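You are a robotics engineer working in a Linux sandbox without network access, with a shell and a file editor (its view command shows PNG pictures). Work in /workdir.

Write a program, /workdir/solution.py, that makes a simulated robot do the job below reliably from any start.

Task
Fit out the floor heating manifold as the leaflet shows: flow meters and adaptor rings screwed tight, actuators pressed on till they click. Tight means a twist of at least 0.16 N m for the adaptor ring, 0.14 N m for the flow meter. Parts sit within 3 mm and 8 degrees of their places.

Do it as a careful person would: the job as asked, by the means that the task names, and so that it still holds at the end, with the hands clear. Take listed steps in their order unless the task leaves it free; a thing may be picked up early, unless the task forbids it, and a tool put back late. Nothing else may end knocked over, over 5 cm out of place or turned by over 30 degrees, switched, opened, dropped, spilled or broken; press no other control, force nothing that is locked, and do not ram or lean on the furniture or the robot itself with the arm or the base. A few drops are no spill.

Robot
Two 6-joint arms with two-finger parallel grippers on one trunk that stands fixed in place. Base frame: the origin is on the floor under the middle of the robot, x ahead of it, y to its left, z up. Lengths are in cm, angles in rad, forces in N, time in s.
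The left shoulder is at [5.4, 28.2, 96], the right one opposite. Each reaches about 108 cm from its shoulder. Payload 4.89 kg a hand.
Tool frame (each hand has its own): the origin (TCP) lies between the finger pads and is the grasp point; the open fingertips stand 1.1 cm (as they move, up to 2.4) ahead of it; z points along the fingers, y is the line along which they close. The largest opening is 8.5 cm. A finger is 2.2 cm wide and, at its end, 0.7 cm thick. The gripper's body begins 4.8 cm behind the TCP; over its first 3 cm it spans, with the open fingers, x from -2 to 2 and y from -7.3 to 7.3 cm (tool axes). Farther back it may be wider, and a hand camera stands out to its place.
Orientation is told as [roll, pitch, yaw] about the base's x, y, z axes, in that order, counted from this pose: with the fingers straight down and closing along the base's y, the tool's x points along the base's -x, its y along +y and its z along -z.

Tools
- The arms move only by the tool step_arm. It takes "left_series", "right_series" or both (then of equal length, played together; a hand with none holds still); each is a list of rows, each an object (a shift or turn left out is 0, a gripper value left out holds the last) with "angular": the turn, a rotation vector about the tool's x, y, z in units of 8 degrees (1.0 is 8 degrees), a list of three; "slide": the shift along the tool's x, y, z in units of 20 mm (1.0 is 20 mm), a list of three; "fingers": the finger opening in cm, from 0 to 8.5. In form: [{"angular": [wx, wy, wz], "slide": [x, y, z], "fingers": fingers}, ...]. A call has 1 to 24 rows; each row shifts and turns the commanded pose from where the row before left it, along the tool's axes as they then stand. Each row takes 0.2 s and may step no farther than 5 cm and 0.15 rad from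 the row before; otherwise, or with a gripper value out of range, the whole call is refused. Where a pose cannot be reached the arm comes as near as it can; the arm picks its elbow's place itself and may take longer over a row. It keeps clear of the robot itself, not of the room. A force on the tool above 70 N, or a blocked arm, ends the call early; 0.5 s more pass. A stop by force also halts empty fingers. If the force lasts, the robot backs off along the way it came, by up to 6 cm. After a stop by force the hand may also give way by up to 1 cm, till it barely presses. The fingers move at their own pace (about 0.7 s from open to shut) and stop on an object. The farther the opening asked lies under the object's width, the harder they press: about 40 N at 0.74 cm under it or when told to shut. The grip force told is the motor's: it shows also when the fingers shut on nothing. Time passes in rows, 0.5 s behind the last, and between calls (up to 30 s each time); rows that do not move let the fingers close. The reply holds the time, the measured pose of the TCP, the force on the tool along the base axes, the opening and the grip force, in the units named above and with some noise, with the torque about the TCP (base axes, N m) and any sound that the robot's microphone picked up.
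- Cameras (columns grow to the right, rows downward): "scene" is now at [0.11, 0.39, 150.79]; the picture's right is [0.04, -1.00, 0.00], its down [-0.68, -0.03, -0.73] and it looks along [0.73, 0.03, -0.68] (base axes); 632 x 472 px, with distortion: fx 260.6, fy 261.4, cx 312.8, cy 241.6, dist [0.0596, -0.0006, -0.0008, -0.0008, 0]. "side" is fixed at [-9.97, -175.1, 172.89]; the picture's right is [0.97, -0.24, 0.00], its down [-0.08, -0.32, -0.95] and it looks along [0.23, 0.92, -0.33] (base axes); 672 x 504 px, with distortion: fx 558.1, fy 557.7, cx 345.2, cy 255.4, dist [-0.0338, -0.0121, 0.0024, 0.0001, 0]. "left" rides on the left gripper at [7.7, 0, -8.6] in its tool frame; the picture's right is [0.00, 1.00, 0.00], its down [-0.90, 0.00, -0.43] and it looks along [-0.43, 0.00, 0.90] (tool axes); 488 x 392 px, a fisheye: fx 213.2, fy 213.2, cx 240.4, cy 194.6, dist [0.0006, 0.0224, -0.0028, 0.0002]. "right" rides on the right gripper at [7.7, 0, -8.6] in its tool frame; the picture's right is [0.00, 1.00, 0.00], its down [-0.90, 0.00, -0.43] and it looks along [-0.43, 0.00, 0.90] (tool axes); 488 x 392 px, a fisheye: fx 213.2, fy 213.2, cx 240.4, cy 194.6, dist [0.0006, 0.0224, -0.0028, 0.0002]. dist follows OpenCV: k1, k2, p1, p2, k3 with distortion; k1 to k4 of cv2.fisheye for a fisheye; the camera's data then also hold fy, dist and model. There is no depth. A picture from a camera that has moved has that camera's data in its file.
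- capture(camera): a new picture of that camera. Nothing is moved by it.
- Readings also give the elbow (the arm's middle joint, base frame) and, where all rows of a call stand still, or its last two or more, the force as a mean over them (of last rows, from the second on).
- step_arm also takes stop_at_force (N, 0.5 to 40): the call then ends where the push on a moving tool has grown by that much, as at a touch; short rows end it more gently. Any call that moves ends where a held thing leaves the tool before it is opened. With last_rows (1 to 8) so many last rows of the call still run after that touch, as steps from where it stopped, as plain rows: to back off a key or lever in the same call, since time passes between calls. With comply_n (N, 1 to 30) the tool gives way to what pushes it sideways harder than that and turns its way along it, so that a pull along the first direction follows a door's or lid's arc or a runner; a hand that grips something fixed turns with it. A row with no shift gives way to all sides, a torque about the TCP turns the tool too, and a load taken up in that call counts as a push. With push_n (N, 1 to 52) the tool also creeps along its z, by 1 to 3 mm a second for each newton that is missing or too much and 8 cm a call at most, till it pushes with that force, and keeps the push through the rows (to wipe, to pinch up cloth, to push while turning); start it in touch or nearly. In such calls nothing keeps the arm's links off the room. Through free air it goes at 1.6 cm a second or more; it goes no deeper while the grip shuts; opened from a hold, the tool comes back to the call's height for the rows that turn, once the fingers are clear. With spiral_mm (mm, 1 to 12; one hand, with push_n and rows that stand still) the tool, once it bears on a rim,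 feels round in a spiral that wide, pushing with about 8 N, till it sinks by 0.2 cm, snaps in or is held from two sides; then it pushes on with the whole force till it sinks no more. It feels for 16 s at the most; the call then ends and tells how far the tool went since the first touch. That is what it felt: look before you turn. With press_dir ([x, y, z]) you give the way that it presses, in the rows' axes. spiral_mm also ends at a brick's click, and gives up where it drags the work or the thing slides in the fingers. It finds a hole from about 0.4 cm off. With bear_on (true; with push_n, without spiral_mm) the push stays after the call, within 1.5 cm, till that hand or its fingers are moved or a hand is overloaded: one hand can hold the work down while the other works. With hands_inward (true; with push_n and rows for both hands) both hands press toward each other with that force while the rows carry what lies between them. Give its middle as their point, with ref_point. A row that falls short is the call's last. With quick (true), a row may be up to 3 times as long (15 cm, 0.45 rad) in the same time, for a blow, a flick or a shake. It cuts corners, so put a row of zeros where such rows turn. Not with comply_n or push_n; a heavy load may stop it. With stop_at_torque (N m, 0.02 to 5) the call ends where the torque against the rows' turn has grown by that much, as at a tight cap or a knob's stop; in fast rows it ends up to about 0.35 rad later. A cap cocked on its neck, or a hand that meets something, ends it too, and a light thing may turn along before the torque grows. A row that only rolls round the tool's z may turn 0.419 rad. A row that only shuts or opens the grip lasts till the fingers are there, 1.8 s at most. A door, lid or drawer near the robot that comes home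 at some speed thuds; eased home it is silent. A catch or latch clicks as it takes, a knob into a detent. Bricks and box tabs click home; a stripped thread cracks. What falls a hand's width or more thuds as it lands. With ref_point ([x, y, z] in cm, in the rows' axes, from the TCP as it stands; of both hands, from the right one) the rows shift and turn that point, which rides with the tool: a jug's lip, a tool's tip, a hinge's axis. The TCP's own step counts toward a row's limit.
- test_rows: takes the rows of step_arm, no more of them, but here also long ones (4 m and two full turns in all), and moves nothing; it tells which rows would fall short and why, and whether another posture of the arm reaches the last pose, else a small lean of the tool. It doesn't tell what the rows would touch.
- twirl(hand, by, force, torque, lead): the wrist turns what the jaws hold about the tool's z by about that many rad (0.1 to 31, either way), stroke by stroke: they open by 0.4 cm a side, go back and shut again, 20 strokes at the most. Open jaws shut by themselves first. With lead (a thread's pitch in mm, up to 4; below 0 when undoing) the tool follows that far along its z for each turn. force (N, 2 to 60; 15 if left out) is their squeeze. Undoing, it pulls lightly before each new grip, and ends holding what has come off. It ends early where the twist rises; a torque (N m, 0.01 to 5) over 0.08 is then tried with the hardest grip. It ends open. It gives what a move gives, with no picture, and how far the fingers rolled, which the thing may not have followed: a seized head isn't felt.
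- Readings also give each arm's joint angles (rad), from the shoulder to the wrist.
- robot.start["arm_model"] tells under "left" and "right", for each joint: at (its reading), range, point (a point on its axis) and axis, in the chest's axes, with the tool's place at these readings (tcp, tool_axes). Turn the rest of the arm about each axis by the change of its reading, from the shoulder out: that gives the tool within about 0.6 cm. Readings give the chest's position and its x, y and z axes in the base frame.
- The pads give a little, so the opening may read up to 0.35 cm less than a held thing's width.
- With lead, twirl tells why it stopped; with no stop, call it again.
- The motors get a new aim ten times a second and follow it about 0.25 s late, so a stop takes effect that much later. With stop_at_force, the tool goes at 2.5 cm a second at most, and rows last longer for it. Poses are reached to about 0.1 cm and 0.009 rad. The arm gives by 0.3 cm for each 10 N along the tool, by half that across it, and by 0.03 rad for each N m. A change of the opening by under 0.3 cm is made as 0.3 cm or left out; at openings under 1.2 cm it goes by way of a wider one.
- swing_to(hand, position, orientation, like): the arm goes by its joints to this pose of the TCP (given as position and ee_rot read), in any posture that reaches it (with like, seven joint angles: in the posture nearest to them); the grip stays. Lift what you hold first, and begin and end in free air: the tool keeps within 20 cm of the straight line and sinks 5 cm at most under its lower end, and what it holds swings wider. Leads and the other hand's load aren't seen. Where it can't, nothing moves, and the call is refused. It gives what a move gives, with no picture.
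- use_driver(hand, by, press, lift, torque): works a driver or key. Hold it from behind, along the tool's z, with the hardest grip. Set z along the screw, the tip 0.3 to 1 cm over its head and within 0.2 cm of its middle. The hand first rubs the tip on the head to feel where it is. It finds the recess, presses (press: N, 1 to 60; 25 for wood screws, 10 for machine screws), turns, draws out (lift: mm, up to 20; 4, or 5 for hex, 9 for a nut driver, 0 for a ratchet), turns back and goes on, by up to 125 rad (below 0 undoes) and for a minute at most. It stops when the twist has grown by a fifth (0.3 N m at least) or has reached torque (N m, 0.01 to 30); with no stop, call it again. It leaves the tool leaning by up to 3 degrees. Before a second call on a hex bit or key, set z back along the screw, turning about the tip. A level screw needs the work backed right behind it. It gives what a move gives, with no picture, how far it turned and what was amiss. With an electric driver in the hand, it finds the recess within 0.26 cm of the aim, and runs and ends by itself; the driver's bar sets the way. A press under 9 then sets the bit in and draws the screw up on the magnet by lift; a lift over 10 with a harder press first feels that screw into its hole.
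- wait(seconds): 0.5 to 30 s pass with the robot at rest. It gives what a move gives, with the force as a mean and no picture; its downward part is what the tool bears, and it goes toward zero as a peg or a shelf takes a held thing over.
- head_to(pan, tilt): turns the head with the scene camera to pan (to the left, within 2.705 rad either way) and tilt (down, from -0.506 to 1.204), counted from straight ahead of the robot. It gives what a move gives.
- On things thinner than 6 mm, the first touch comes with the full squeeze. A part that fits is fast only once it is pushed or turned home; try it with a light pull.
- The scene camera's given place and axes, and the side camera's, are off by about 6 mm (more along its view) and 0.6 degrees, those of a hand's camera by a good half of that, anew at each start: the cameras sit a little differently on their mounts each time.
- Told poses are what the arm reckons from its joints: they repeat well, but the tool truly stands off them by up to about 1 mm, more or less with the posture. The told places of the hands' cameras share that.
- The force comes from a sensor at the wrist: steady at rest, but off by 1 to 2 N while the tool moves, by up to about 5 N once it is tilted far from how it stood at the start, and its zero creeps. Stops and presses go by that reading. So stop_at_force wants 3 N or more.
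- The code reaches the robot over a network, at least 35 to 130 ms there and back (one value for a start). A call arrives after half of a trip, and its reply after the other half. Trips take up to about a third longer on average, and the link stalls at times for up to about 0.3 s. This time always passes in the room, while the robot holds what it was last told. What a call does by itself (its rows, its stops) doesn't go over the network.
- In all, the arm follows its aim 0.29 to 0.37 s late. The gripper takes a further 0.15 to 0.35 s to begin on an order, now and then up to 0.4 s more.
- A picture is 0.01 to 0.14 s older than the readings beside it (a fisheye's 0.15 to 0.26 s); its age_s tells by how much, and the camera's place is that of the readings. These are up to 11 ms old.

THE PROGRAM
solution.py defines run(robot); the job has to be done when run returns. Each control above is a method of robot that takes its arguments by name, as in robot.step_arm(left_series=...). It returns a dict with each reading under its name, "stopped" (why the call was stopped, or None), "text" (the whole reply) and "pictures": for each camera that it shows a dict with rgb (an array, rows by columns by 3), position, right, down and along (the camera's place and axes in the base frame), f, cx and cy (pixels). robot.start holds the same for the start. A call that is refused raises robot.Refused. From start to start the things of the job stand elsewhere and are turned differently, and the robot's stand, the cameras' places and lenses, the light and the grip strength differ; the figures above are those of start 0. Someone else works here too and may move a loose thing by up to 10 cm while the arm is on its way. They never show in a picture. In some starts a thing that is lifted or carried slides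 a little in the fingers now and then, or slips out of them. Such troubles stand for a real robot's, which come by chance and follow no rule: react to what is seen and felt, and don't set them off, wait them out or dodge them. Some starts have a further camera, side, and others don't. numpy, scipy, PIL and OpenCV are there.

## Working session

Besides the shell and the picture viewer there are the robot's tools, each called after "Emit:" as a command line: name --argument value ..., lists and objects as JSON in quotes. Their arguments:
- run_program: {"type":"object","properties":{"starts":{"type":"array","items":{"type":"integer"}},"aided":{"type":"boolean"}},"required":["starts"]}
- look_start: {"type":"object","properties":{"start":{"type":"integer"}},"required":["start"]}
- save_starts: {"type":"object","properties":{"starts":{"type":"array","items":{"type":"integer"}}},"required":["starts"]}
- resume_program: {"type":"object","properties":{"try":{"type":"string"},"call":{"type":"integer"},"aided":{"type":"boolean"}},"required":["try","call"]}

Start 0 reads:
t: 0.0
left_position: [54.68, 26.5, 103.58]
left_ee_rot: [0.002, -0.002, -0.002]
left_contact_force: [0.0, 0.0, 0.0]
left_wrist_torque: [0.0, 0.0, 0.0]
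left_finger_gap: 8.52
left_grip_force: 0.1
left_joint angles: [0.044, 0.037, 0.0, 1.81, 1.848, 1.573, 0.042]
left_elbow: [7.5, 41.21, 138.49]
right_position: [53.12, -17.78, 109.28]
right_ee_rot: [0.002, 0.002, -0.002]
right_contact_force: [0.0, 0.0, 0.0]
right_wrist_torque: [0.0, 0.0, 0.0]
right_finger_gap: 8.52
right_grip_force: 0.0
right_joint angles: [0.22, 0.056, 0.0, 1.641, 1.696, 1.569, 0.22]
right_elbow: [8.19, -40.78, 138.4]
chest position: [-0.02, -0.0, 95.99]
chest axes: [[1.0, -0.0004, 0.0], [0.0004, 1.0, 0.0], [0.0, 0.0, 1.0]]
head pan, tilt: [0.044, 0.75]
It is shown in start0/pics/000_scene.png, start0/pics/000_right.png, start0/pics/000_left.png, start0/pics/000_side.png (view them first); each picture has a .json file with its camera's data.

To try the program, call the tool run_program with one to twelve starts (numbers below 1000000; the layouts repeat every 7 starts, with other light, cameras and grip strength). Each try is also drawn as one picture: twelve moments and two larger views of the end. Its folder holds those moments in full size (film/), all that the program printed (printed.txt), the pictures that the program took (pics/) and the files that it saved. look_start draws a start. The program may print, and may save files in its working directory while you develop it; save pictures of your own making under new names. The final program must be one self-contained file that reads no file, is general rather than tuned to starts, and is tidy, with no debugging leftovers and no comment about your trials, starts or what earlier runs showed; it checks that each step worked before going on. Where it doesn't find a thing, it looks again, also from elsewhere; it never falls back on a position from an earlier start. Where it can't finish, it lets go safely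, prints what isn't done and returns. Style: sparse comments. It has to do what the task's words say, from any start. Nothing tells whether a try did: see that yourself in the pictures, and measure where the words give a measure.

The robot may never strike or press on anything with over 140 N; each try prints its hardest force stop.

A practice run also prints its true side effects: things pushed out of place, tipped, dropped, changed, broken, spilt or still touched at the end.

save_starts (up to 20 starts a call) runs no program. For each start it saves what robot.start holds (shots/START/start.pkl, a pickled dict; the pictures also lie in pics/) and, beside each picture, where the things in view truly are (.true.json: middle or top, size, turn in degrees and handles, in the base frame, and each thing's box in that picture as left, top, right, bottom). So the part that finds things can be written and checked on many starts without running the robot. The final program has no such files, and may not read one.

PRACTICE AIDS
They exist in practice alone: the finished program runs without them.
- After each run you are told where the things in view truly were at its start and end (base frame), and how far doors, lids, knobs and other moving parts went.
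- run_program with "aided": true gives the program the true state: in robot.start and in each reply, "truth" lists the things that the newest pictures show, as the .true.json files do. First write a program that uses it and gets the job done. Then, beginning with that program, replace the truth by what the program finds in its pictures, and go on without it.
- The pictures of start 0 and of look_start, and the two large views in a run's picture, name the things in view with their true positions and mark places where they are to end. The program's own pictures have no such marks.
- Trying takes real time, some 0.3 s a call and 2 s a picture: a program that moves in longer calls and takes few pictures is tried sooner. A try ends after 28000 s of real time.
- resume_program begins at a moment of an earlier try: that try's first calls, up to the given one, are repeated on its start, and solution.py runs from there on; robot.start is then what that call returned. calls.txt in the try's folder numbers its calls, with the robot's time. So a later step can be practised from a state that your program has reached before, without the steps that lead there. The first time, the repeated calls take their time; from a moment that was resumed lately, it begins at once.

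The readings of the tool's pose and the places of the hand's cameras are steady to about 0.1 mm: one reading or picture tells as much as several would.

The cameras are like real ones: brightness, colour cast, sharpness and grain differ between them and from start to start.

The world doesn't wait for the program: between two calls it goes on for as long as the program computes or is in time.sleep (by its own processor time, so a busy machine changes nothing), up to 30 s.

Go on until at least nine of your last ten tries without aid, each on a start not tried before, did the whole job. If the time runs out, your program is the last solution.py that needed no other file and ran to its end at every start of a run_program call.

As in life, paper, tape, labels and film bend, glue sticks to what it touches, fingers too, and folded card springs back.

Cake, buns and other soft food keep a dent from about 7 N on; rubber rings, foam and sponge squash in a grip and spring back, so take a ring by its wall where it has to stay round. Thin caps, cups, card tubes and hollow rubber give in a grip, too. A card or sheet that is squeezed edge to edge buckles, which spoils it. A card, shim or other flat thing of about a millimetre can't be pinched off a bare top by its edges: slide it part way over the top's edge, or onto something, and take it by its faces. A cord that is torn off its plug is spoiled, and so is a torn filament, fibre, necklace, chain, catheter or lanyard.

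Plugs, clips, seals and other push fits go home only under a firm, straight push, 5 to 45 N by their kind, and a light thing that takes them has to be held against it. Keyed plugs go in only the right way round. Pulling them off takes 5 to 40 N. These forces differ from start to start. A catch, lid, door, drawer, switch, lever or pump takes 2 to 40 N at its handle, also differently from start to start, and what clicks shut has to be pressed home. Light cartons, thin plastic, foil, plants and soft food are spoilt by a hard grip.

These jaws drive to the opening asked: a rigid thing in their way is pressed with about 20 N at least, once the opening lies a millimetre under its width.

```bash
cd /workdir; ls -laR . | head -60; for f in start0/pics/*.json; do echo $f; cat $f; echo; done; nproc; python3 -c "import cv2,scipy,numpy,sys;print(cv2.__version__,scipy.__version__,numpy.__version__,sys.version)"
```

```text
.:
total 16
drwxr-xr-x  4 agent agent 4096 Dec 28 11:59 .
drwxr-xr-x 22 root  root  4096 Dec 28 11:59 ..
drwxr-xr-x  2 agent agent 4096 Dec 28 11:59 pics
drwxr-xr-x  3 agent agent 4096 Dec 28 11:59 start0

./pics:
total 8
drwxr-xr-x 2 agent agent 4096 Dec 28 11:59 .
drwxr-xr-x 4 agent agent 4096 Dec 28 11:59 ..

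./start0:
total 12
drwxr-xr-x 3 agent agent 4096 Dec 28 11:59 .
drwxr-xr-x 4 agent agent 4096 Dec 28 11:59 ..
drwxr-xr-x 2 agent agent 4096 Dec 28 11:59 pics

./start0/pics:
total 1564
drwxr-xr-x 2 agent agent   4096 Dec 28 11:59 .
drwxr-xr-x 3 agent agent   4096 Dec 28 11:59 ..
-rw-r--r-- 1 agent agent    264 Jan  1  1970 000_left.json
-rw-r--r-- 1 agent agent 274307 Jan  1  1970 000_left.png
-rw-r--r-- 1 agent agent    269 Jan  1  1970 000_right.json
-rw-r--r-- 1 agent agent 274708 Jan  1  1970 000_right.png
-rw-r--r-- 1 agent agent    269 Jan  1  1970 000_scene.json
-rw-r--r-- 1 agent agent 500552 Jan  1  1970 000_scene.png
-rw-r--r-- 1 agent agent    275 Jan  1  1970 000_side.json
-rw-r--r-- 1 agent agent 518990 Jan  1  1970 000_side.png
start0/pics/000_left.json
{"position": [47.04, 26.43, 112.21], "right": [0.0001, 1.0, 0.0], "down": [0.9019, -0.0001, 0.4319], "along": [0.4319, -0.0, -0.9019], "f": 213.2, "cx": 240.4, "cy": 194.6, "fy": 213.2, "dist": [0.0006, 0.0224, -0.0028, 0.0002], "model": "fisheye", "age_s": 0.193}
start0/pics/000_right.json
{"position": [45.38, -17.7, 117.96], "right": [0.0004, 1.0, 0.0003], "down": [0.9029, -0.0006, 0.4298], "along": [0.4298, 0.0001, -0.9029], "f": 213.2, "cx": 240.4, "cy": 194.6, "fy": 213.2, "dist": [0.0006, 0.0224, -0.0028, 0.0002], "model": "fisheye", "age_s": 0.155}
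start0/pics/000_scene.json
{"position": [0.11, 0.39, 150.79], "right": [0.044, -0.999, 0.0], "down": [-0.6816, -0.03, -0.7311], "along": [0.7304, 0.0321, -0.6823], "f": 260.6, "cx": 312.8, "cy": 241.6, "fy": 261.4, "dist": [0.0596, -0.0006, -0.0008, -0.0008, 0], "model": "radial", "age_s": 0.03}
start0/pics/000_side.json
{"position": [-9.97, -175.1, 172.89], "right": [0.9702, -0.2425, 0.0], "down": [-0.0788, -0.3153, -0.9457], "along": [0.2293, 0.9175, -0.325], "f": 558.1, "cx": 345.2, "cy": 255.4, "fy": 557.7, "dist": [-0.0338, -0.0121, 0.0024, 0.0001, 0], "model": "radial", "age_s": 0.091}
2
4.12.0 1.16.1 2.3.5 3.13.15 (main, Aug  5 2026, 12:25:43) [GCC 15.3.0]
```

View /workdir/start0/pics/000_scene.png

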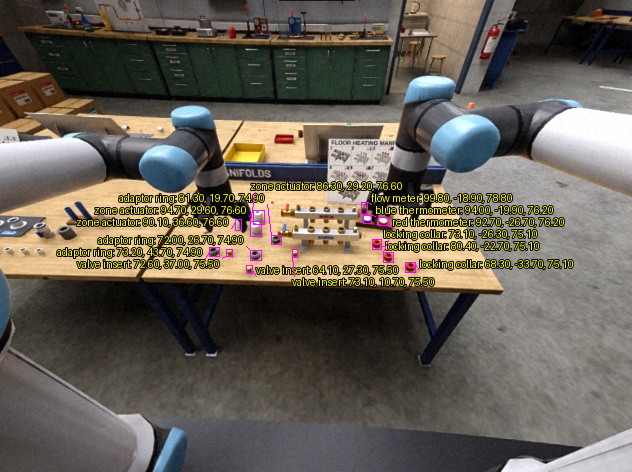

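View /workdir/start0/pics/000_right.png

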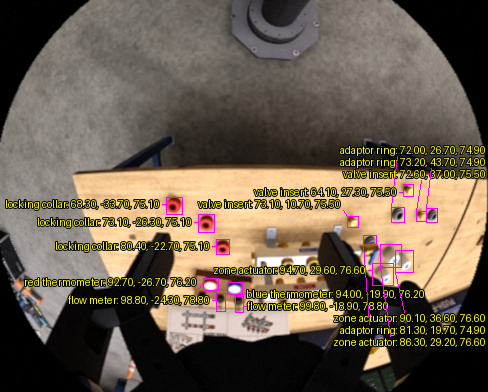

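View /workdir/start0/pics/000_left.png

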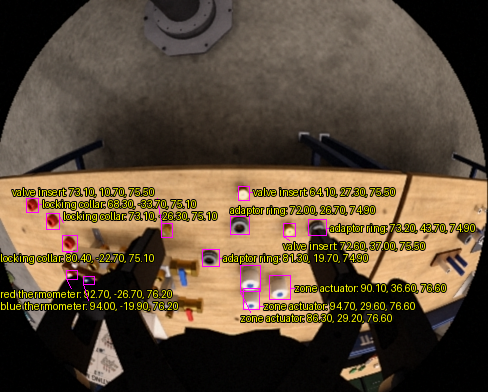

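View /workdir/start0/pics/000_side.png

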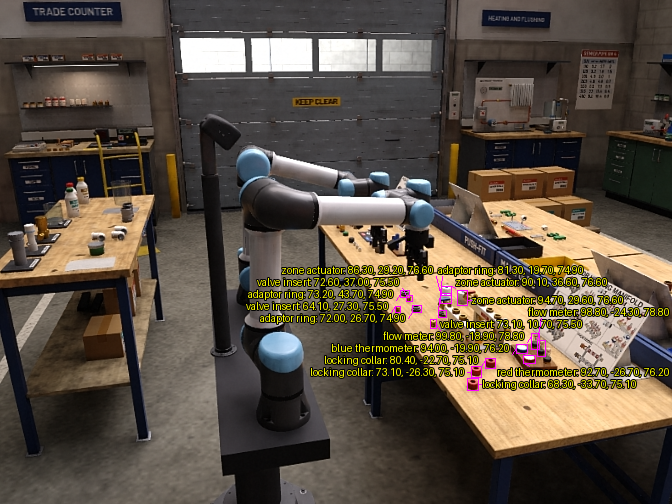

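Emit:
save_starts --starts '[0,1,2,3,4,5,6,7,8,9,10,11,12,13]'

```text
shots/0: start.pkl, pics/000_scene.true.json, pics/000_right.true.json, pics/000_left.true.json, pics/000_side.true.json
shots/1: start.pkl, pics/000_scene.true.json, pics/000_right.true.json, pics/000_left.true.json, pics/000_side.true.json
shots/2: start.pkl, pics/000_scene.true.json, pics/000_right.true.json, pics/000_left.true.json, pics/000_side.true.json
shots/3: start.pkl, pics/000_scene.true.json, pics/000_right.true.json, pics/000_left.true.json, pics/000_side.true.json
shots/4: start.pkl, pics/000_scene.true.json, pics/000_right.true.json, pics/000_left.true.json, pics/000_side.true.json
shots/5: start.pkl, pics/000_scene.true.json, pics/000_right.true.json, pics/000_left.true.json, pics/000_side.true.json
shots/6: start.pkl, pics/000_scene.true.json, pics/000_right.true.json, pics/000_left.true.json, pics/000_side.true.json
shots/7: start.pkl, pics/000_scene.true.json, pics/000_right.true.json, pics/000_left.true.json, pics/000_side.true.json
shots/8: start.pkl, pics/000_scene.true.json, pics/000_right.true.json, pics/000_left.true.json, pics/000_side.true.json
shots/9: start.pkl, pics/000_scene.true.json, pics/000_right.true.json, pics/000_left.true.json, pics/000_side.true.json
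shots/10: start.pkl, pics/000_scene.true.json, pics/000_right.true.json, pics/000_left.true.json, pics/000_side.true.json
shots/11: start.pkl, pics/000_scene.true.json, pics/000_right.true.json, pics/000_left.true.json, pics/000_side.true.json
shots/12: start.pkl, pics/000_scene.true.json, pics/000_right.true.json, pics/000_left.true.json, pics/000_side.true.json
shots/13: start.pkl, pics/000_scene.true.json, pics/000_right.true.json, pics/000_left.true.json, pics/000_side.true.json
```

```bash
cd /workdir; ls shots/0 shots/0/pics; cat shots/0/pics/000_scene.true.json; echo; python3 -c "
import pickle
s=pickle.load(open('shots/0/start.pkl','rb'))
for k,v in s.items():
    if k=='pictures':
        for c,p in v.items(): print(c,{a:(b if a!='rgb' else b.shape) for a,b in p.items()})
    else: print(k,repr(v))
"
```

```text
shots/0:
pics
start.pkl

shots/0/pics:
000_left.json
000_left.png
000_left.true.json
000_right.json
000_right.png
000_right.true.json
000_scene.json
000_scene.png
000_scene.true.json
000_side.json
000_side.png
000_side.true.json
{"time_s": 0.0, "things": [{"name": "valve insert", "centre": [72.6, 37.0, 75.5], "size": [2.1, 2.1, 3.0], "yaw": -69.0, "tilt": 0, "foot_top_z": [74.0, 77.0], "box": [226, 249, 232, 256]}, {"name": "locking collar", "centre": [80.4, -22.7, 75.1], "size": [3.3, 3.3, 2.2], "yaw": -83.0, "tilt": 0, "foot_top_z": [74.0, 76.2], "box": [372, 239, 381, 249]}, {"name": "valve insert", "centre": [64.1, 27.3, 75.5], "size": [2.1, 2.1, 3.0], "yaw": -83.0, "tilt": 0, "foot_top_z": [74.0, 77.0], "box": [246, 265, 252, 273]}, {"name": "locking collar", "centre": [73.1, -26.3, 75.1], "size": [3.3, 3.3, 2.2], "yaw": -100.0, "tilt": 0, "foot_top_z": [74.0, 76.2], "box": [383, 252, 393, 262]}, {"name": "valve insert", "centre": [73.1, 10.7, 75.5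], "size": [2.1, 2.1, 3.0], "yaw": -54.0, "tilt": 0, "foot_top_z": [74.0, 77.0], "box": [292, 249, 297, 257]}, {"name": "locking collar", "centre": [68.3, -33.7, 75.1], "size": [3.3, 3.3, 2.2], "yaw": -51.0, "tilt": 0, "foot_top_z": [74.0, 76.2], "box": [405, 262, 415, 272]}, {"name": "red thermometer", "centre": [92.7, -26.7, 76.2], "size": [3.9, 3.9, 3.3], "yaw": -101.0, "tilt": 0, "foot_top_z": [74.6, 77.9], "box": [378, 217, 388, 225]}, {"name": "blue thermometer", "centre": [94.0, -19.9, 76.2], "size": [3.9, 3.9, 3.3], "yaw": -101.0, "tilt": 0, "foot_top_z": [74.6, 77.9], "box": [363, 215, 371, 223]}, {"name": "adaptor ring", "centre": [73.2, 43.7, 74.9], "size": [3.8, 3.8, 1.9], "yaw": -122.0, "tilt": 0, "foot_top_z": [74.0, 75.9], "box": [209, 247, 219, 256]}, {"name": "zone actuator", "centre": [94.7, 29.6, 76.6], "size": [4.2, 4.2, 5.2], "yaw": -71.0, "tilt": 0, "foot_top_z": [74.0, 79.2], "box": [253, 210, 264, 224]}, {"name": "flow meter", "centre": [99.8, -18.9, 78.8], "size": [2.5, 2.5, 6.4], "yaw": -101.0, "tilt": 0, "foot_top_z": [75.6, 82.0], "box": [361, 202, 367, 214]}, {"name": "adaptor ring", "centre": [72.0, 26.7, 74.9], "size": [3.8, 3.8, 1.9], "yaw": -103.0, "tilt": 0, "foot_top_z": [74.0, 75.9], "box": [250, 250, 261, 260]}, {"name": "zone actuator", "centre": [90.1, 36.6, 76.6], "size": [4.2, 4.2, 5.2], "yaw": -111.0, "tilt": 0, "foot_top_z": [74.0, 79.2], "box": [235, 219, 241, 230]}, {"name": "flow meter", "centre": [98.8, -24.3, 78.8], "size": [2.5, 2.5, 6.4], "yaw": -101.0, "tilt": 0, "foot_top_z": [75.6, 82.0]}, {"name": "adaptor ring", "centre": [81.3, 19.7, 74.9], "size": [3.8, 3.8, 1.9], "yaw": -63.0, "tilt": 0, "foot_top_z": [74.0, 75.9], "box": [271, 235, 281, 244]}, {"name": "zone actuator", "centre": [86.3, 29.2, 76.6], "size": [4.2,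 4.2, 5.2], "yaw": -91.0, "tilt": 0, "foot_top_z": [74.0, 79.2], "box": [250, 221, 261, 236]}]}
stopped None
text 't: 0.0\nleft_position: [54.68, 26.5, 103.58]\nleft_ee_rot: [0.002, -0.002, -0.002]\nleft_contact_force: [0.0, 0.0, 0.0]\nleft_wrist_torque: [0.0, 0.0, 0.0]\nleft_finger_gap: 8.52\nleft_grip_force: 0.1\nleft_joint angles: [0.044, 0.037, 0.0, 1.81, 1.848, 1.573, 0.042]\nleft_elbow: [7.5, 41.21, 138.49]\nright_position: [53.12, -17.78, 109.28]\nright_ee_rot: [0.002, 0.002, -0.002]\nright_contact_force: [0.0, 0.0, 0.0]\nright_wrist_torque: [0.0, 0.0, 0.0]\nright_finger_gap: 8.52\nright_grip_force: 0.0\nright_joint angles: [0.22, 0.056, 0.0, 1.641, 1.696, 1.569, 0.22]\nright_elbow: [8.19, -40.78, 138.4]\nchest position: [-0.02, -0.0, 95.99]\nchest axes: [[1.0, -0.0004, 0.0], [0.0004, 1.0, 0.0], [0.0, 0.0, 1.0]]\nhead pan, tilt: [0.044, 0.75]'
t 0.0
left_position [54.68, 26.5, 103.58]
left_ee_rot [0.002, -0.002, -0.002]
left_contact_force [0.0, 0.0, 0.0]
left_wrist_torque [0.0, 0.0, 0.0]
left_finger_gap 8.52
left_grip_force 0.1
left_joint angles [0.044, 0.037, 0.0, 1.81, 1.848, 1.573, 0.042]
left_elbow [7.5, 41.21, 138.49]
right_position [53.12, -17.78, 109.28]
right_ee_rot [0.002, 0.002, -0.002]
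right_contact_force [0.0, 0.0, 0.0]
right_wrist_torque [0.0, 0.0, 0.0]
right_finger_gap 8.52
right_grip_force 0.0
right_joint angles [0.22, 0.056, 0.0, 1.641, 1.696, 1.569, 0.22]
right_elbow [8.19, -40.78, 138.4]
chest position [-0.02, -0.0, 95.99]
chest axes [[1.0, -0.0004, 0.0], [0.0004, 1.0, 0.0], [0.0, 0.0, 1.0]]
head pan, tilt [0.044, 0.75]
scene {'position': array([1.1000e-01, 3.9000e-01, 1.5079e+02]), 'right': array([ 0.044, -0.999,  0.   ]), 'down': array([-0.6816, -0.03  , -0.7311]), 'along': array([ 0.7304,  0.0321, -0.6823]), 'f': 260.6, 'cx': 312.8, 'cy': 241.6, 'fy': 261.4, 'dist': array([ 0.0596, -0.0006, -0.0008, -0.0008,  0.    ]), 'model': 'radial', 'age_s': 0.03, 'rgb': (472, 632, 3)}
right {'position': array([ 45.38, -17.7 , 117.96]), 'right': array([4.e-04, 1.e+00, 3.e-04]), 'down': array([ 9.029e-01, -6.000e-04,  4.298e-01]), 'along': array([ 4.298e-01,  1.000e-04, -9.029e-01]), 'f': 213.2, 'cx': 240.4, 'cy': 194.6, 'fy': 213.2, 'dist': array([ 0.0006,  0.0224, -0.0028,  0.0002]), 'model': 'fisheye', 'age_s': 0.155, 'rgb': (392, 488, 3)}
left {'position': array([ 47.04,  26.43, 112.21]), 'right': array([1.e-04, 1.e+00, 0.e+00]), 'down': array([ 9.019e-01, -1.000e-04,  4.319e-01]), 'along': array([ 0.4319, -0.    , -0.9019]), 'f': 213.2, 'cx': 240.4, 'cy': 194.6, 'fy': 213.2, 'dist': array([ 0.0006,  0.0224, -0.0028,  0.0002]), 'model': 'fisheye', 'age_s': 0.193, 'rgb': (392, 488, 3)}
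side {'position': array([  -9.97, -175.1 ,  172.89]), 'right': array([ 0.9702, -0.2425,  0.    ]), 'down': array([-0.0788, -0.3153, -0.9457]), 'along': array([ 0.2293,  0.9175, -0.325 ]), 'f': 558.1, 'cx': 345.2, 'cy': 255.4, 'fy': 557.7, 'dist': array([-0.0338, -0.0121,  0.0024,  0.0001,  0.    ]), 'model': 'radial', 'age_s': 0.091, 'rgb': (504, 672, 3)}
arm_model {'left': {'at': [0.04311, 0.0363, 0.0, 1.81078, 1.84813, 1.57184, 0.04259], 'range': [[-2.96706, 2.96706], [-1.65806, 1.95477], [0.0, 0.0], [0.03491, 2.86234], [-1.15192, 4.76475], [-2.96706, 2.96706], [-3.05433, 3.05433]], 'point': [[6.0, 42.0, 0.0], [5.4, 28.21, 0.0], [5.4, 28.21, 0.0], [7.51, 41.23, 42.47], [45.19, 39.61, 31.78], [44.64, 26.92, 31.78], [54.65, 26.5, 21.79]], 'axis': [[0.0, 0.0, -1.0], [0.0432, 0.9991, 0.0], [0.0, 0.0, 0.0], [0.0432, 0.9991, 0.0], [-0.0432, -0.9991, 0.0], [0.9991, -0.0432, 0.0011], [-0.0012, -0.0009, 1.0]], 'slides': [False, False, False, False, False, False, False], 'tcp': [54.66, 26.51, 7.59], 'tool_axes': [[-1.0, 0.0006, -0.0012], [0.0006, 1.0, 0.0009], [0.0012, 0.0009, -1.0]]}, 'right': {'at': [0.21904, 0.05637, 0.0, 1.64043, 1.69611, 1.56957, 0.21991], 'range': [[-2.96706, 2.96706], [-1.65806, 1.95477], [0.0, 0.0], [0.03491, 2.86234], [-1.15192, 4.76475], [-2.96706, 2.96706], [-3.05433, 3.05433]], 'point': [[6.0, -42.0, 0.0], [3.0, -28.53, 0.0], [3.0, -28.53, 0.0], [8.19, -40.8, 42.43], [46.15, -32.34, 37.5], [43.39, -19.95, 37.5], [53.14, -17.76, 27.49]], 'axis': [[0.0, 0.0, 1.0], [-0.2174, 0.9761, 0.0], [0.0, 0.0, 0.0], [-0.2174, 0.9761, 0.0], [0.2174, -0.9761, 0.0], [-0.9761, -0.2174, 0.0008], [-0.0011, 0.001, -1.0]], 'slides': [False, False, False, False, False, False, False], 'tcp': [53.12, -17.75, 13.29], 'tool_axes': [[-1.0, 0.0008, 0.0011], [0.0008, 1.0, 0.001],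 [-0.0011, 0.001, -1.0]]}}
```

```bash
cd /workdir; python3 -c "
import json,glob
for s in range(14):
    T={}
    for c in ['scene','right','left','side']:
        for t in json.load(open(f'shots/{s}/pics/000_{c}.true.json'))['things']:
            T[(t['name'],tuple(t['centre']))]=t
    print('---',s)
    for k in sorted(T): print('  ',k,T[k]['size'],T[k]['yaw'],T[k]['tilt'],T[k]['foot_top_z'],{a:b for a,b in T[k].items() if a not in ('name','centre','size','yaw','tilt','foot_top_z','box')})
" | head -150
python3 -c "
from PIL import Image
import pickle
W=Image.new('RGB',(1800,1600))
for s in range(8):
    p=pickle.load(open(f'/workdir/shots/{s}/start.pkl','rb'))
    im=Image.fromarray(p['pictures']['scene']['rgb']).crop((170,120,470,320)).resize((900,600),Image.LANCZOS).crop((0,60,900,540)).resize((900,400+80))
    im.save(f'/tmp/s{s}.png')
W=Image.new('RGB',(1800,1920))
for s in range(8):
    W.paste(Image.open(f'/tmp/s{s}.png'),((s%2)*900,(s//2)*480))
W.save('/tmp/all.png')
"
```

```text
--- 0
   ('adaptor ring', (72.0, 26.7, 74.9)) [3.8, 3.8, 1.9] -103.0 0 [74.0, 75.9] {}
   ('adaptor ring', (73.2, 43.7, 74.9)) [3.8, 3.8, 1.9] -122.0 0 [74.0, 75.9] {}
   ('adaptor ring', (81.3, 19.7, 74.9)) [3.8, 3.8, 1.9] -63.0 0 [74.0, 75.9] {}
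   ('blue thermometer', (94.0, -19.9, 76.2)) [3.9, 3.9, 3.3] -101.0 0 [74.6, 77.9] {}
   ('flow meter', (98.8, -24.3, 78.8)) [2.5, 2.5, 6.4] -101.0 0 [75.6, 82.0] {}
   ('flow meter', (99.8, -18.9, 78.8)) [2.5, 2.5, 6.4] -101.0 0 [75.6, 82.0] {}
   ('locking collar', (68.3, -33.7, 75.1)) [3.3, 3.3, 2.2] -51.0 0 [74.0, 76.2] {}
   ('locking collar', (73.1, -26.3, 75.1)) [3.3, 3.3, 2.2] -100.0 0 [74.0, 76.2] {}
   ('locking collar', (80.4, -22.7, 75.1)) [3.3, 3.3, 2.2] -83.0 0 [74.0, 76.2] {}
   ('red thermometer', (92.7, -26.7, 76.2)) [3.9, 3.9, 3.3] -101.0 0 [74.6, 77.9] {}
   ('valve insert', (64.1, 27.3, 75.5)) [2.1, 2.1, 3.0] -83.0 0 [74.0, 77.0] {}
   ('valve insert', (72.6, 37.0, 75.5)) [2.1, 2.1, 3.0] -69.0 0 [74.0, 77.0] {}
   ('valve insert', (73.1, 10.7, 75.5)) [2.1, 2.1, 3.0] -54.0 0 [74.0, 77.0] {}
   ('zone actuator', (86.3, 29.2, 76.6)) [4.2, 4.2, 5.2] -91.0 0 [74.0, 79.2] {}
   ('zone actuator', (90.1, 36.6, 76.6)) [4.2, 4.2, 5.2] -111.0 0 [74.0, 79.2] {}
   ('zone actuator', (94.7, 29.6, 76.6)) [4.2, 4.2, 5.2] -71.0 0 [74.0, 79.2] {}
--- 1
   ('adaptor ring', (73.4, 34.3, 74.9)) [3.8, 3.8, 1.9] -108.0 0 [74.0, 75.9] {}
   ('adaptor ring', (79.4, 44.4, 74.9)) [3.8, 3.8, 1.9] -107.0 0 [74.0, 75.9] {}
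   ('adaptor ring', (85.0, 51.1, 74.9)) [3.8, 3.8, 1.9] -103.0 0 [74.0, 75.9] {}
   ('blue thermometer', (81.1, -15.2, 76.2)) [3.9, 3.9, 3.3] -103.0 0 [74.6, 77.9] {}
   ('flow meter', (85.7, -19.8, 78.8)) [2.5, 2.5, 6.4] -103.0 0 [75.6, 82.0] {}
   ('flow meter', (86.9, -14.5, 78.8)) [2.5, 2.5, 6.4] -103.0 0 [75.6, 82.0] {}
   ('locking collar', (68.6, -12.9, 75.1)) [3.3, 3.3, 2.2] -84.0 0 [74.0, 76.2] {}
   ('locking collar', (71.3, -4.0, 75.1)) [3.3, 3.3, 2.2] -69.0 0 [74.0, 76.2] {}
   ('locking collar', (72.4, -28.3, 75.1)) [3.3, 3.3, 2.2] -98.0 0 [74.0, 76.2] {}
   ('red thermometer', (79.5, -22.1, 76.2)) [3.9, 3.9, 3.3] -103.0 0 [74.6, 77.9] {}
   ('valve insert', (66.3, 36.3, 75.5)) [2.1, 2.1, 3.0] -73.0 0 [74.0, 77.0] {}
   ('valve insert', (67.8, 23.2, 75.5)) [2.1, 2.1, 3.0] -68.0 0 [74.0, 77.0] {}
   ('valve insert', (73.5, 49.5, 75.5)) [2.1, 2.1, 3.0] -106.0 0 [74.0, 77.0] {}
   ('zone actuator', (83.6, 24.9, 76.6)) [4.2, 4.2, 5.2] -67.0 0 [74.0, 79.2] {}
   ('zone actuator', (92.4, 46.6, 76.6)) [4.2, 4.2, 5.2] -86.0 0 [74.0, 79.2] {}
   ('zone actuator', (96.5, 37.2, 76.6)) [4.2, 4.2, 5.2] -58.0 0 [74.0, 79.2] {}
--- 2
   ('adaptor ring', (67.2, 16.4, 74.9)) [3.8, 3.8, 1.9] -63.0 0 [74.0, 75.9] {}
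   ('adaptor ring', (70.8, 40.4, 74.9)) [3.8, 3.8, 1.9] -115.0 0 [74.0, 75.9] {}
   ('adaptor ring', (79.6, 36.4, 74.9)) [3.8, 3.8, 1.9] -98.0 0 [74.0, 75.9] {}
   ('blue thermometer', (86.4, -28.5, 76.2)) [3.9, 3.9, 3.3] -70.0 0 [74.6, 77.9] {}
   ('flow meter', (90.9, -24.7, 78.8)) [2.5, 2.5, 6.4] -70.0 0 [75.6, 82.0] {}
   ('flow meter', (92.8, -29.9, 78.8)) [2.5, 2.5, 6.4] -70.0 0 [75.6, 82.0] {}
   ('locking collar', (69.1, -24.8, 75.1)) [3.3, 3.3, 2.2] -61.0 0 [74.0, 76.2] {}
   ('locking collar', (71.3, -13.6, 75.1)) [3.3, 3.3, 2.2] -115.0 0 [74.0, 76.2] {}
   ('locking collar', (77.0, -21.7, 75.1)) [3.3, 3.3, 2.2] -71.0 0 [74.0, 76.2] {}
   ('red thermometer', (88.8, -35.0, 76.2)) [3.9, 3.9, 3.3] -70.0 0 [74.6, 77.9] {}
   ('valve insert', (72.7, 25.2, 75.5)) [2.1, 2.1, 3.0] -127.0 0 [74.0, 77.0] {}
   ('valve insert', (73.5, 13.0, 75.5)) [2.1, 2.1, 3.0] -76.0 0 [74.0, 77.0] {}
   ('valve insert', (73.7, 33.1, 75.5)) [2.1, 2.1, 3.0] -104.0 0 [74.0, 77.0] {}
   ('zone actuator', (86.5, 29.9, 76.6)) [4.2, 4.2, 5.2] -78.0 0 [74.0, 79.2] {}
   ('zone actuator', (86.7, 41.4, 76.6)) [4.2, 4.2, 5.2] -56.0 0 [74.0, 79.2] {}
   ('zone actuator', (100.1, 26.9, 76.6)) [4.2, 4.2, 5.2] -71.0 0 [74.0, 79.2] {}
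--- 3
   ('adaptor ring', (72.2, 17.7, 74.9)) [3.8, 3.8, 1.9] -66.0 0 [74.0, 75.9] {}
   ('adaptor ring', (78.0, 34.8, 74.9)) [3.8, 3.8, 1.9] -73.0 0 [74.0, 75.9] {}
   ('adaptor ring', (82.3, 42.9, 74.9)) [3.8, 3.8, 1.9] -63.0 0 [74.0, 75.9] {}
   ('blue thermometer', (87.8, -29.0, 76.2)) [3.9, 3.9, 3.3] -94.0 0 [74.6, 77.9] {}
   ('flow meter', (93.1, -32.8, 78.8)) [2.5, 2.5, 6.4] -94.0 0 [75.6, 82.0] {}
   ('flow meter', (93.4, -27.4, 78.8)) [2.5, 2.5, 6.4] -94.0 0 [75.6, 82.0] {}
   ('locking collar', (73.9, -23.4, 75.1)) [3.3, 3.3, 2.2] -88.0 0 [74.0, 76.2] {}
   ('locking collar', (76.4, -18.4, 75.1)) [3.3, 3.3, 2.2] -87.0 0 [74.0, 76.2] {}
   ('locking collar', (84.7, -17.8, 75.1)) [3.3, 3.3, 2.2] -74.0 0 [74.0, 76.2] {}
   ('red thermometer', (87.4, -36.0, 76.2)) [3.9, 3.9, 3.3] -94.0 0 [74.6, 77.9] {}
   ('valve insert', (67.7, 36.3, 75.5)) [2.1, 2.1, 3.0] -84.0 0 [74.0, 77.0] {}
   ('valve insert', (68.0, 11.5, 75.5)) [2.1, 2.1, 3.0] -105.0 0 [74.0, 77.0] {}
   ('valve insert', (72.3, 31.0, 75.5)) [2.1, 2.1, 3.0] -107.0 0 [74.0, 77.0] {}
   ('zone actuator', (86.5, 34.1, 76.6)) [4.2, 4.2, 5.2] -91.0 0 [74.0, 79.2] {}
   ('zone actuator', (88.9, 24.1, 76.6)) [4.2, 4.2, 5.2] -52.0 0 [74.0, 79.2] {}
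   ('zone actuator', (99.6, 29.5, 76.6)) [4.2, 4.2, 5.2] -102.0 0 [74.0, 79.2] {}
--- 4
   ('adaptor ring', (74.0, 9.6, 74.9)) [3.8, 3.8, 1.9] -111.0 0 [74.0, 75.9] {}
   ('adaptor ring', (82.0, 9.7, 74.9)) [3.8, 3.8, 1.9] -115.0 0 [74.0, 75.9] {}
   ('adaptor ring', (87.4, 20.7, 74.9)) [3.8, 3.8, 1.9] -79.0 0 [74.0, 75.9] {}
   ('blue thermometer', (91.9, -34.3, 76.2)) [3.9, 3.9, 3.3] -95.0 0 [74.6, 77.9] {}
   ('flow meter', (96.6, -43.8, 78.8)) [2.5, 2.5, 6.4] -95.0 0 [75.6, 82.0] {}
   ('flow meter', (97.1, -38.3, 78.8)) [2.5, 2.5, 6.4] -95.0 0 [75.6, 82.0] {}
   ('flow meter', (97.5, -32.8, 78.8)) [2.5, 2.5, 6.4] -95.0 0 [75.6, 82.0] {}
   ('locking collar', (64.7, -31.8, 75.1)) [3.3, 3.3, 2.2] -82.0 0 [74.0, 76.2] {}
   ('locking collar', (77.5, -27.6, 75.1)) [3.3, 3.3, 2.2] -64.0 0 [74.0, 76.2] {}
   ('locking collar', (79.9, -35.6, 75.1)) [3.3, 3.3, 2.2] -102.0 0 [74.0, 76.2] {}
   ('red thermometer', (91.3, -41.3, 76.2)) [3.9, 3.9, 3.3] -95.0 0 [74.6, 77.9] {}
   ('valve insert', (73.7, 26.2, 75.5)) [2.1, 2.1, 3.0] -115.0 0 [74.0, 77.0] {}
   ('valve insert', (74.8, 19.1, 75.5)) [2.1, 2.1, 3.0] -84.0 0 [74.0, 77.0] {}
   ('zone actuator', (88.2, 30.2, 76.6)) [4.2, 4.2, 5.2] -79.0 0 [74.0, 79.2] {}
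   ('zone actuator', (88.6, 10.3, 76.6)) [4.2, 4.2, 5.2] -93.0 0 [74.0, 79.2] {}
   ('zone actuator', (98.4, 18.9, 76.6)) [4.2, 4.2, 5.2] -118.0 0 [74.0, 79.2] {}
--- 5
   ('adaptor ring', (67.7, 15.4, 74.9)) [3.8, 3.8, 1.9] -62.0 0 [74.0, 75.9] {}
   ('adaptor ring', (74.7, 7.5, 74.9)) [3.8, 3.8, 1.9] -100.0 0 [74.0, 75.9] {}
   ('adaptor ring', (86.2, 10.5, 74.9)) [3.8, 3.8, 1.9] -93.0 0 [74.0, 75.9] {}
   ('blue thermometer', (85.8, -41.1, 76.2)) [3.9, 3.9, 3.3] -71.0 0 [74.6, 77.9] {}
   ('flow meter', (90.3, -37.5, 78.8)) [2.5, 2.5, 6.4] -71.0 0 [75.6, 82.0] {}
   ('flow meter', (92.1, -42.7, 78.8)) [2.5, 2.5, 6.4] -71.0 0 [75.6, 82.0] {}
   ('flow meter', (93.9, -47.9, 78.8)) [2.5, 2.5, 6.4] -71.0 0 [75.6, 82.0] {}
   ('locking collar', (65.3, -40.1, 75.1)) [3.3, 3.3, 2.2] -74.0 0 [74.0, 76.2] {}
   ('locking collar', (77.7, -38.4, 75.1)) [3.3, 3.3, 2.2] -87.0 0 [74.0, 76.2] {}
   ('locking collar', (78.9, -59.3, 75.1)) [3.3, 3.3, 2.2] -98.0 0 [74.0, 76.2] {}
   ('red thermometer', (88.1, -47.8, 76.2)) [3.9, 3.9, 3.3] -71.0 0 [74.6, 77.9] {}
   ('valve insert', (67.5, 3.0, 75.5)) [2.1, 2.1, 3.0] -60.0 0 [74.0, 77.0] {}
   ('valve insert', (74.2, 13.0, 75.5)) [2.1, 2.1, 3.0] -112.0 0 [74.0, 77.0] {}
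   ('zone actuator', (90.0, 21.7, 76.6)) [4.2, 4.2, 5.2] -72.0 0 [74.0, 79.2] {}
   ('zone actuator', (90.7, 1.2, 76.6)) [4.2, 4.2, 5.2] -97.0 0 [74.0, 79.2] {}
   ('zone actuator', (97.3, 13.9, 76.6)) [4.2, 4.2, 5.2] -64.0 0 [74.0, 79.2] {}
--- 6
   ('adaptor ring', (69.7, 24.0, 74.9)) [3.8, 3.8, 1.9] -76.0 0 [74.0, 75.9] {}
   ('adaptor ring', (74.0, 43.7, 74.9)) [3.8, 3.8, 1.9] -67.0 0 [74.0, 75.9] {}
   ('adaptor ring', (76.1, 32.2, 74.9)) [3.8, 3.8, 1.9] -85.0 0 [74.0, 75.9] {}
   ('blue thermometer', (94.4, -20.0, 76.2)) [3.9, 3.9, 3.3] -127.0 0 [74.6, 77.9] {}
   ('flow meter', (96.8, -26.1, 78.8)) [2.5, 2.5, 6.4] -127.0 0 [75.6, 82.0] {}
   ('flow meter', (100.0, -21.7, 78.8)) [2.5, 2.5, 6.4] -127.0 0 [75.6, 82.0] {}
   ('locking collar', (67.7, -10.9, 75.1)) [3.3, 3.3, 2.2] -98.0 0 [74.0, 76.2] {}
   ('locking collar', (69.7, -17.8, 75.1)) [3.3, 3.3, 2.2] -70.0 0 [74.0, 76.2] {}
   ('locking collar', (80.5, -22.6, 75.1)) [3.3, 3.3, 2.2] -66.0 0 [74.0, 76.2] {}
   ('red thermometer', (90.3, -25.6, 76.2)) [3.9, 3.9, 3.3] -127.0 0 [74.6, 77.9] {}
   ('valve insert', (65.4, 31.7, 75.5)) [2.1, 2.1, 3.0] -105.0 0 [74.0, 77.0] {}
   ('valve insert', (67.2, 16.9, 75.5)) [2.1, 2.1, 3.0] -56.0 0 [74.0, 77.0] {}
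   ('valve insert', (74.4, 17.9, 75.5)) [2.1, 2.1, 3.0] -64.0 0 [74.0, 77.0] {}
   ('zone actuator', (88.6, 33.2, 76.6)) [4.2, 4.2, 5.2] -112.0 0 [74.0, 79.2] {}
   ('zone actuator', (89.3, 39.9, 76.6)) [4.2, 4.2, 5.2] -98.0 0 [74.0, 79.2] {}
   ('zone actuator', (97.3, 26.8, 76.6)) [4.2, 4.2, 5.2] -69.0 0 [74.0, 79.2] {}
--- 7
   ('adaptor ring', (72.0, 26.7, 74.9)) [3.8, 3.8, 1.9] -103.0 0 [74.0, 75.9] {}
   ('adaptor ring', (73.2, 43.7, 74.9)) [3.8, 3.8, 1.9] -122.0 0 [74.0, 75.9] {}
   ('adaptor ring', (81.3, 19.7, 74.9)) [3.8, 3.8, 1.9] -63.0 0 [74.0, 75.9] {}
   ('blue thermometer', (94.0, -19.9, 76.2)) [3.9, 3.9, 3.3] -101.0 0 [74.6, 77.9] {}
   ('flow meter', (98.8, -24.3, 78.8)) [2.5, 2.5, 6.4] -101.0 0 [75.6, 82.0] {}
   ('flow meter', (99.8, -18.9, 78.8)) [2.5, 2.5, 6.4] -101.0 0 [75.6, 82.0] {}
   ('locking collar', (68.3, -33.7, 75.1)) [3.3, 3.3, 2.2] -51.0 0 [74.0, 76.2] {}
   ('locking collar', (73.1, -26.3, 75.1)) [3.3, 3.3, 2.2] -100.0 0 [74.0, 76.2] {}
   ('locking collar', (80.4, -22.7, 75.1)) [3.3, 3.3, 2.2] -83.0 0 [74.0, 76.2] {}
   ('red thermometer', (92.7, -26.7, 76.2)) [3.9, 3.9, 3.3] -101.0 0 [74.6, 77.9] {}
   ('valve insert', (64.1, 27.3, 75.5)) [2.1, 2.1, 3.0] -83.0 0 [74.0, 77.0] {}
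   ('valve insert', (72.6, 37.0, 75.5)) [2.1, 2.1, 3.0] -69.0 0 [74.0, 77.0] {}
   ('valve insert', (73.1, 10.7, 75.5)) [2.1, 2.1, 3.0] -54.0 0 [74.0, 77.0] {}
   ('zone actuator', (86.3, 29.2, 76.6)) [4.2, 4.2, 5.2] -91.0 0 [74.0, 79.2] {}
   ('zone actuator', (90.1, 36.6, 76.6)) [4.2, 4.2, 5.2] -111.0 0 [74.0, 79.2] {}
   ('zone actuator', (94.7, 29.6, 76.6)) [4.2, 4.2, 5.2] -71.0 0 [74.0, 79.2] {}
--- 8
   ('adaptor ring', (73.4, 34.3, 74.9)) [3.8, 3.8, 1.9] -108.0 0 [74.0, 75.9] {}
   ('adaptor ring', (79.4, 44.4, 74.9)) [3.8, 3.8, 1.9] -107.0 0 [74.0, 75.9] {}
   ('adaptor ring', (85.0, 51.1, 74.9)) [3.8, 3.8, 1.9] -103.0 0 [74.0, 75.9] {}
   ('blue thermometer', (81.1, -15.2, 76.2)) [3.9, 3.9, 3.3] -103.0 0 [74.6, 77.9] {}
   ('flow meter', (85.7, -19.8, 78.8)) [2.5, 2.5, 6.4] -103.0 0 [75.6, 82.0] {}
   ('flow meter', (86.9, -14.5, 78.8)) [2.5, 2.5, 6.4] -103.0 0 [75.6, 82.0] {}
   ('locking collar', (68.6, -12.9, 75.1)) [3.3, 3.3, 2.2] -84.0 0 [74.0, 76.2] {}
   ('locking collar', (71.3, -4.0, 75.1)) [3.3, 3.3, 2.2] -69.0 0 [74.0, 76.2] {}
   ('locking collar', (72.4, -28.3, 75.1)) [3.3, 3.3, 2.2] -98.0 0 [74.0, 76.2] {}
   ('red thermometer', (79.5, -22.1, 76.2)) [3.9, 3.9, 3.3] -103.0 0 [74.6, 77.9] {}
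   ('valve insert', (66.3, 36.3, 75.5)) [2.1, 2.1, 3.0] -73.0 0 [74.0, 77.0] {}
   ('valve insert', (67.8, 23.2, 75.5)) [2.1, 2.1, 3.0] -68.0 0 [74.0, 77.0] {}
   ('valve insert', (73.5, 49.5, 75.5)) [2.1, 2.1, 3.0] -106.0 0 [74.0, 77.0] {}
```

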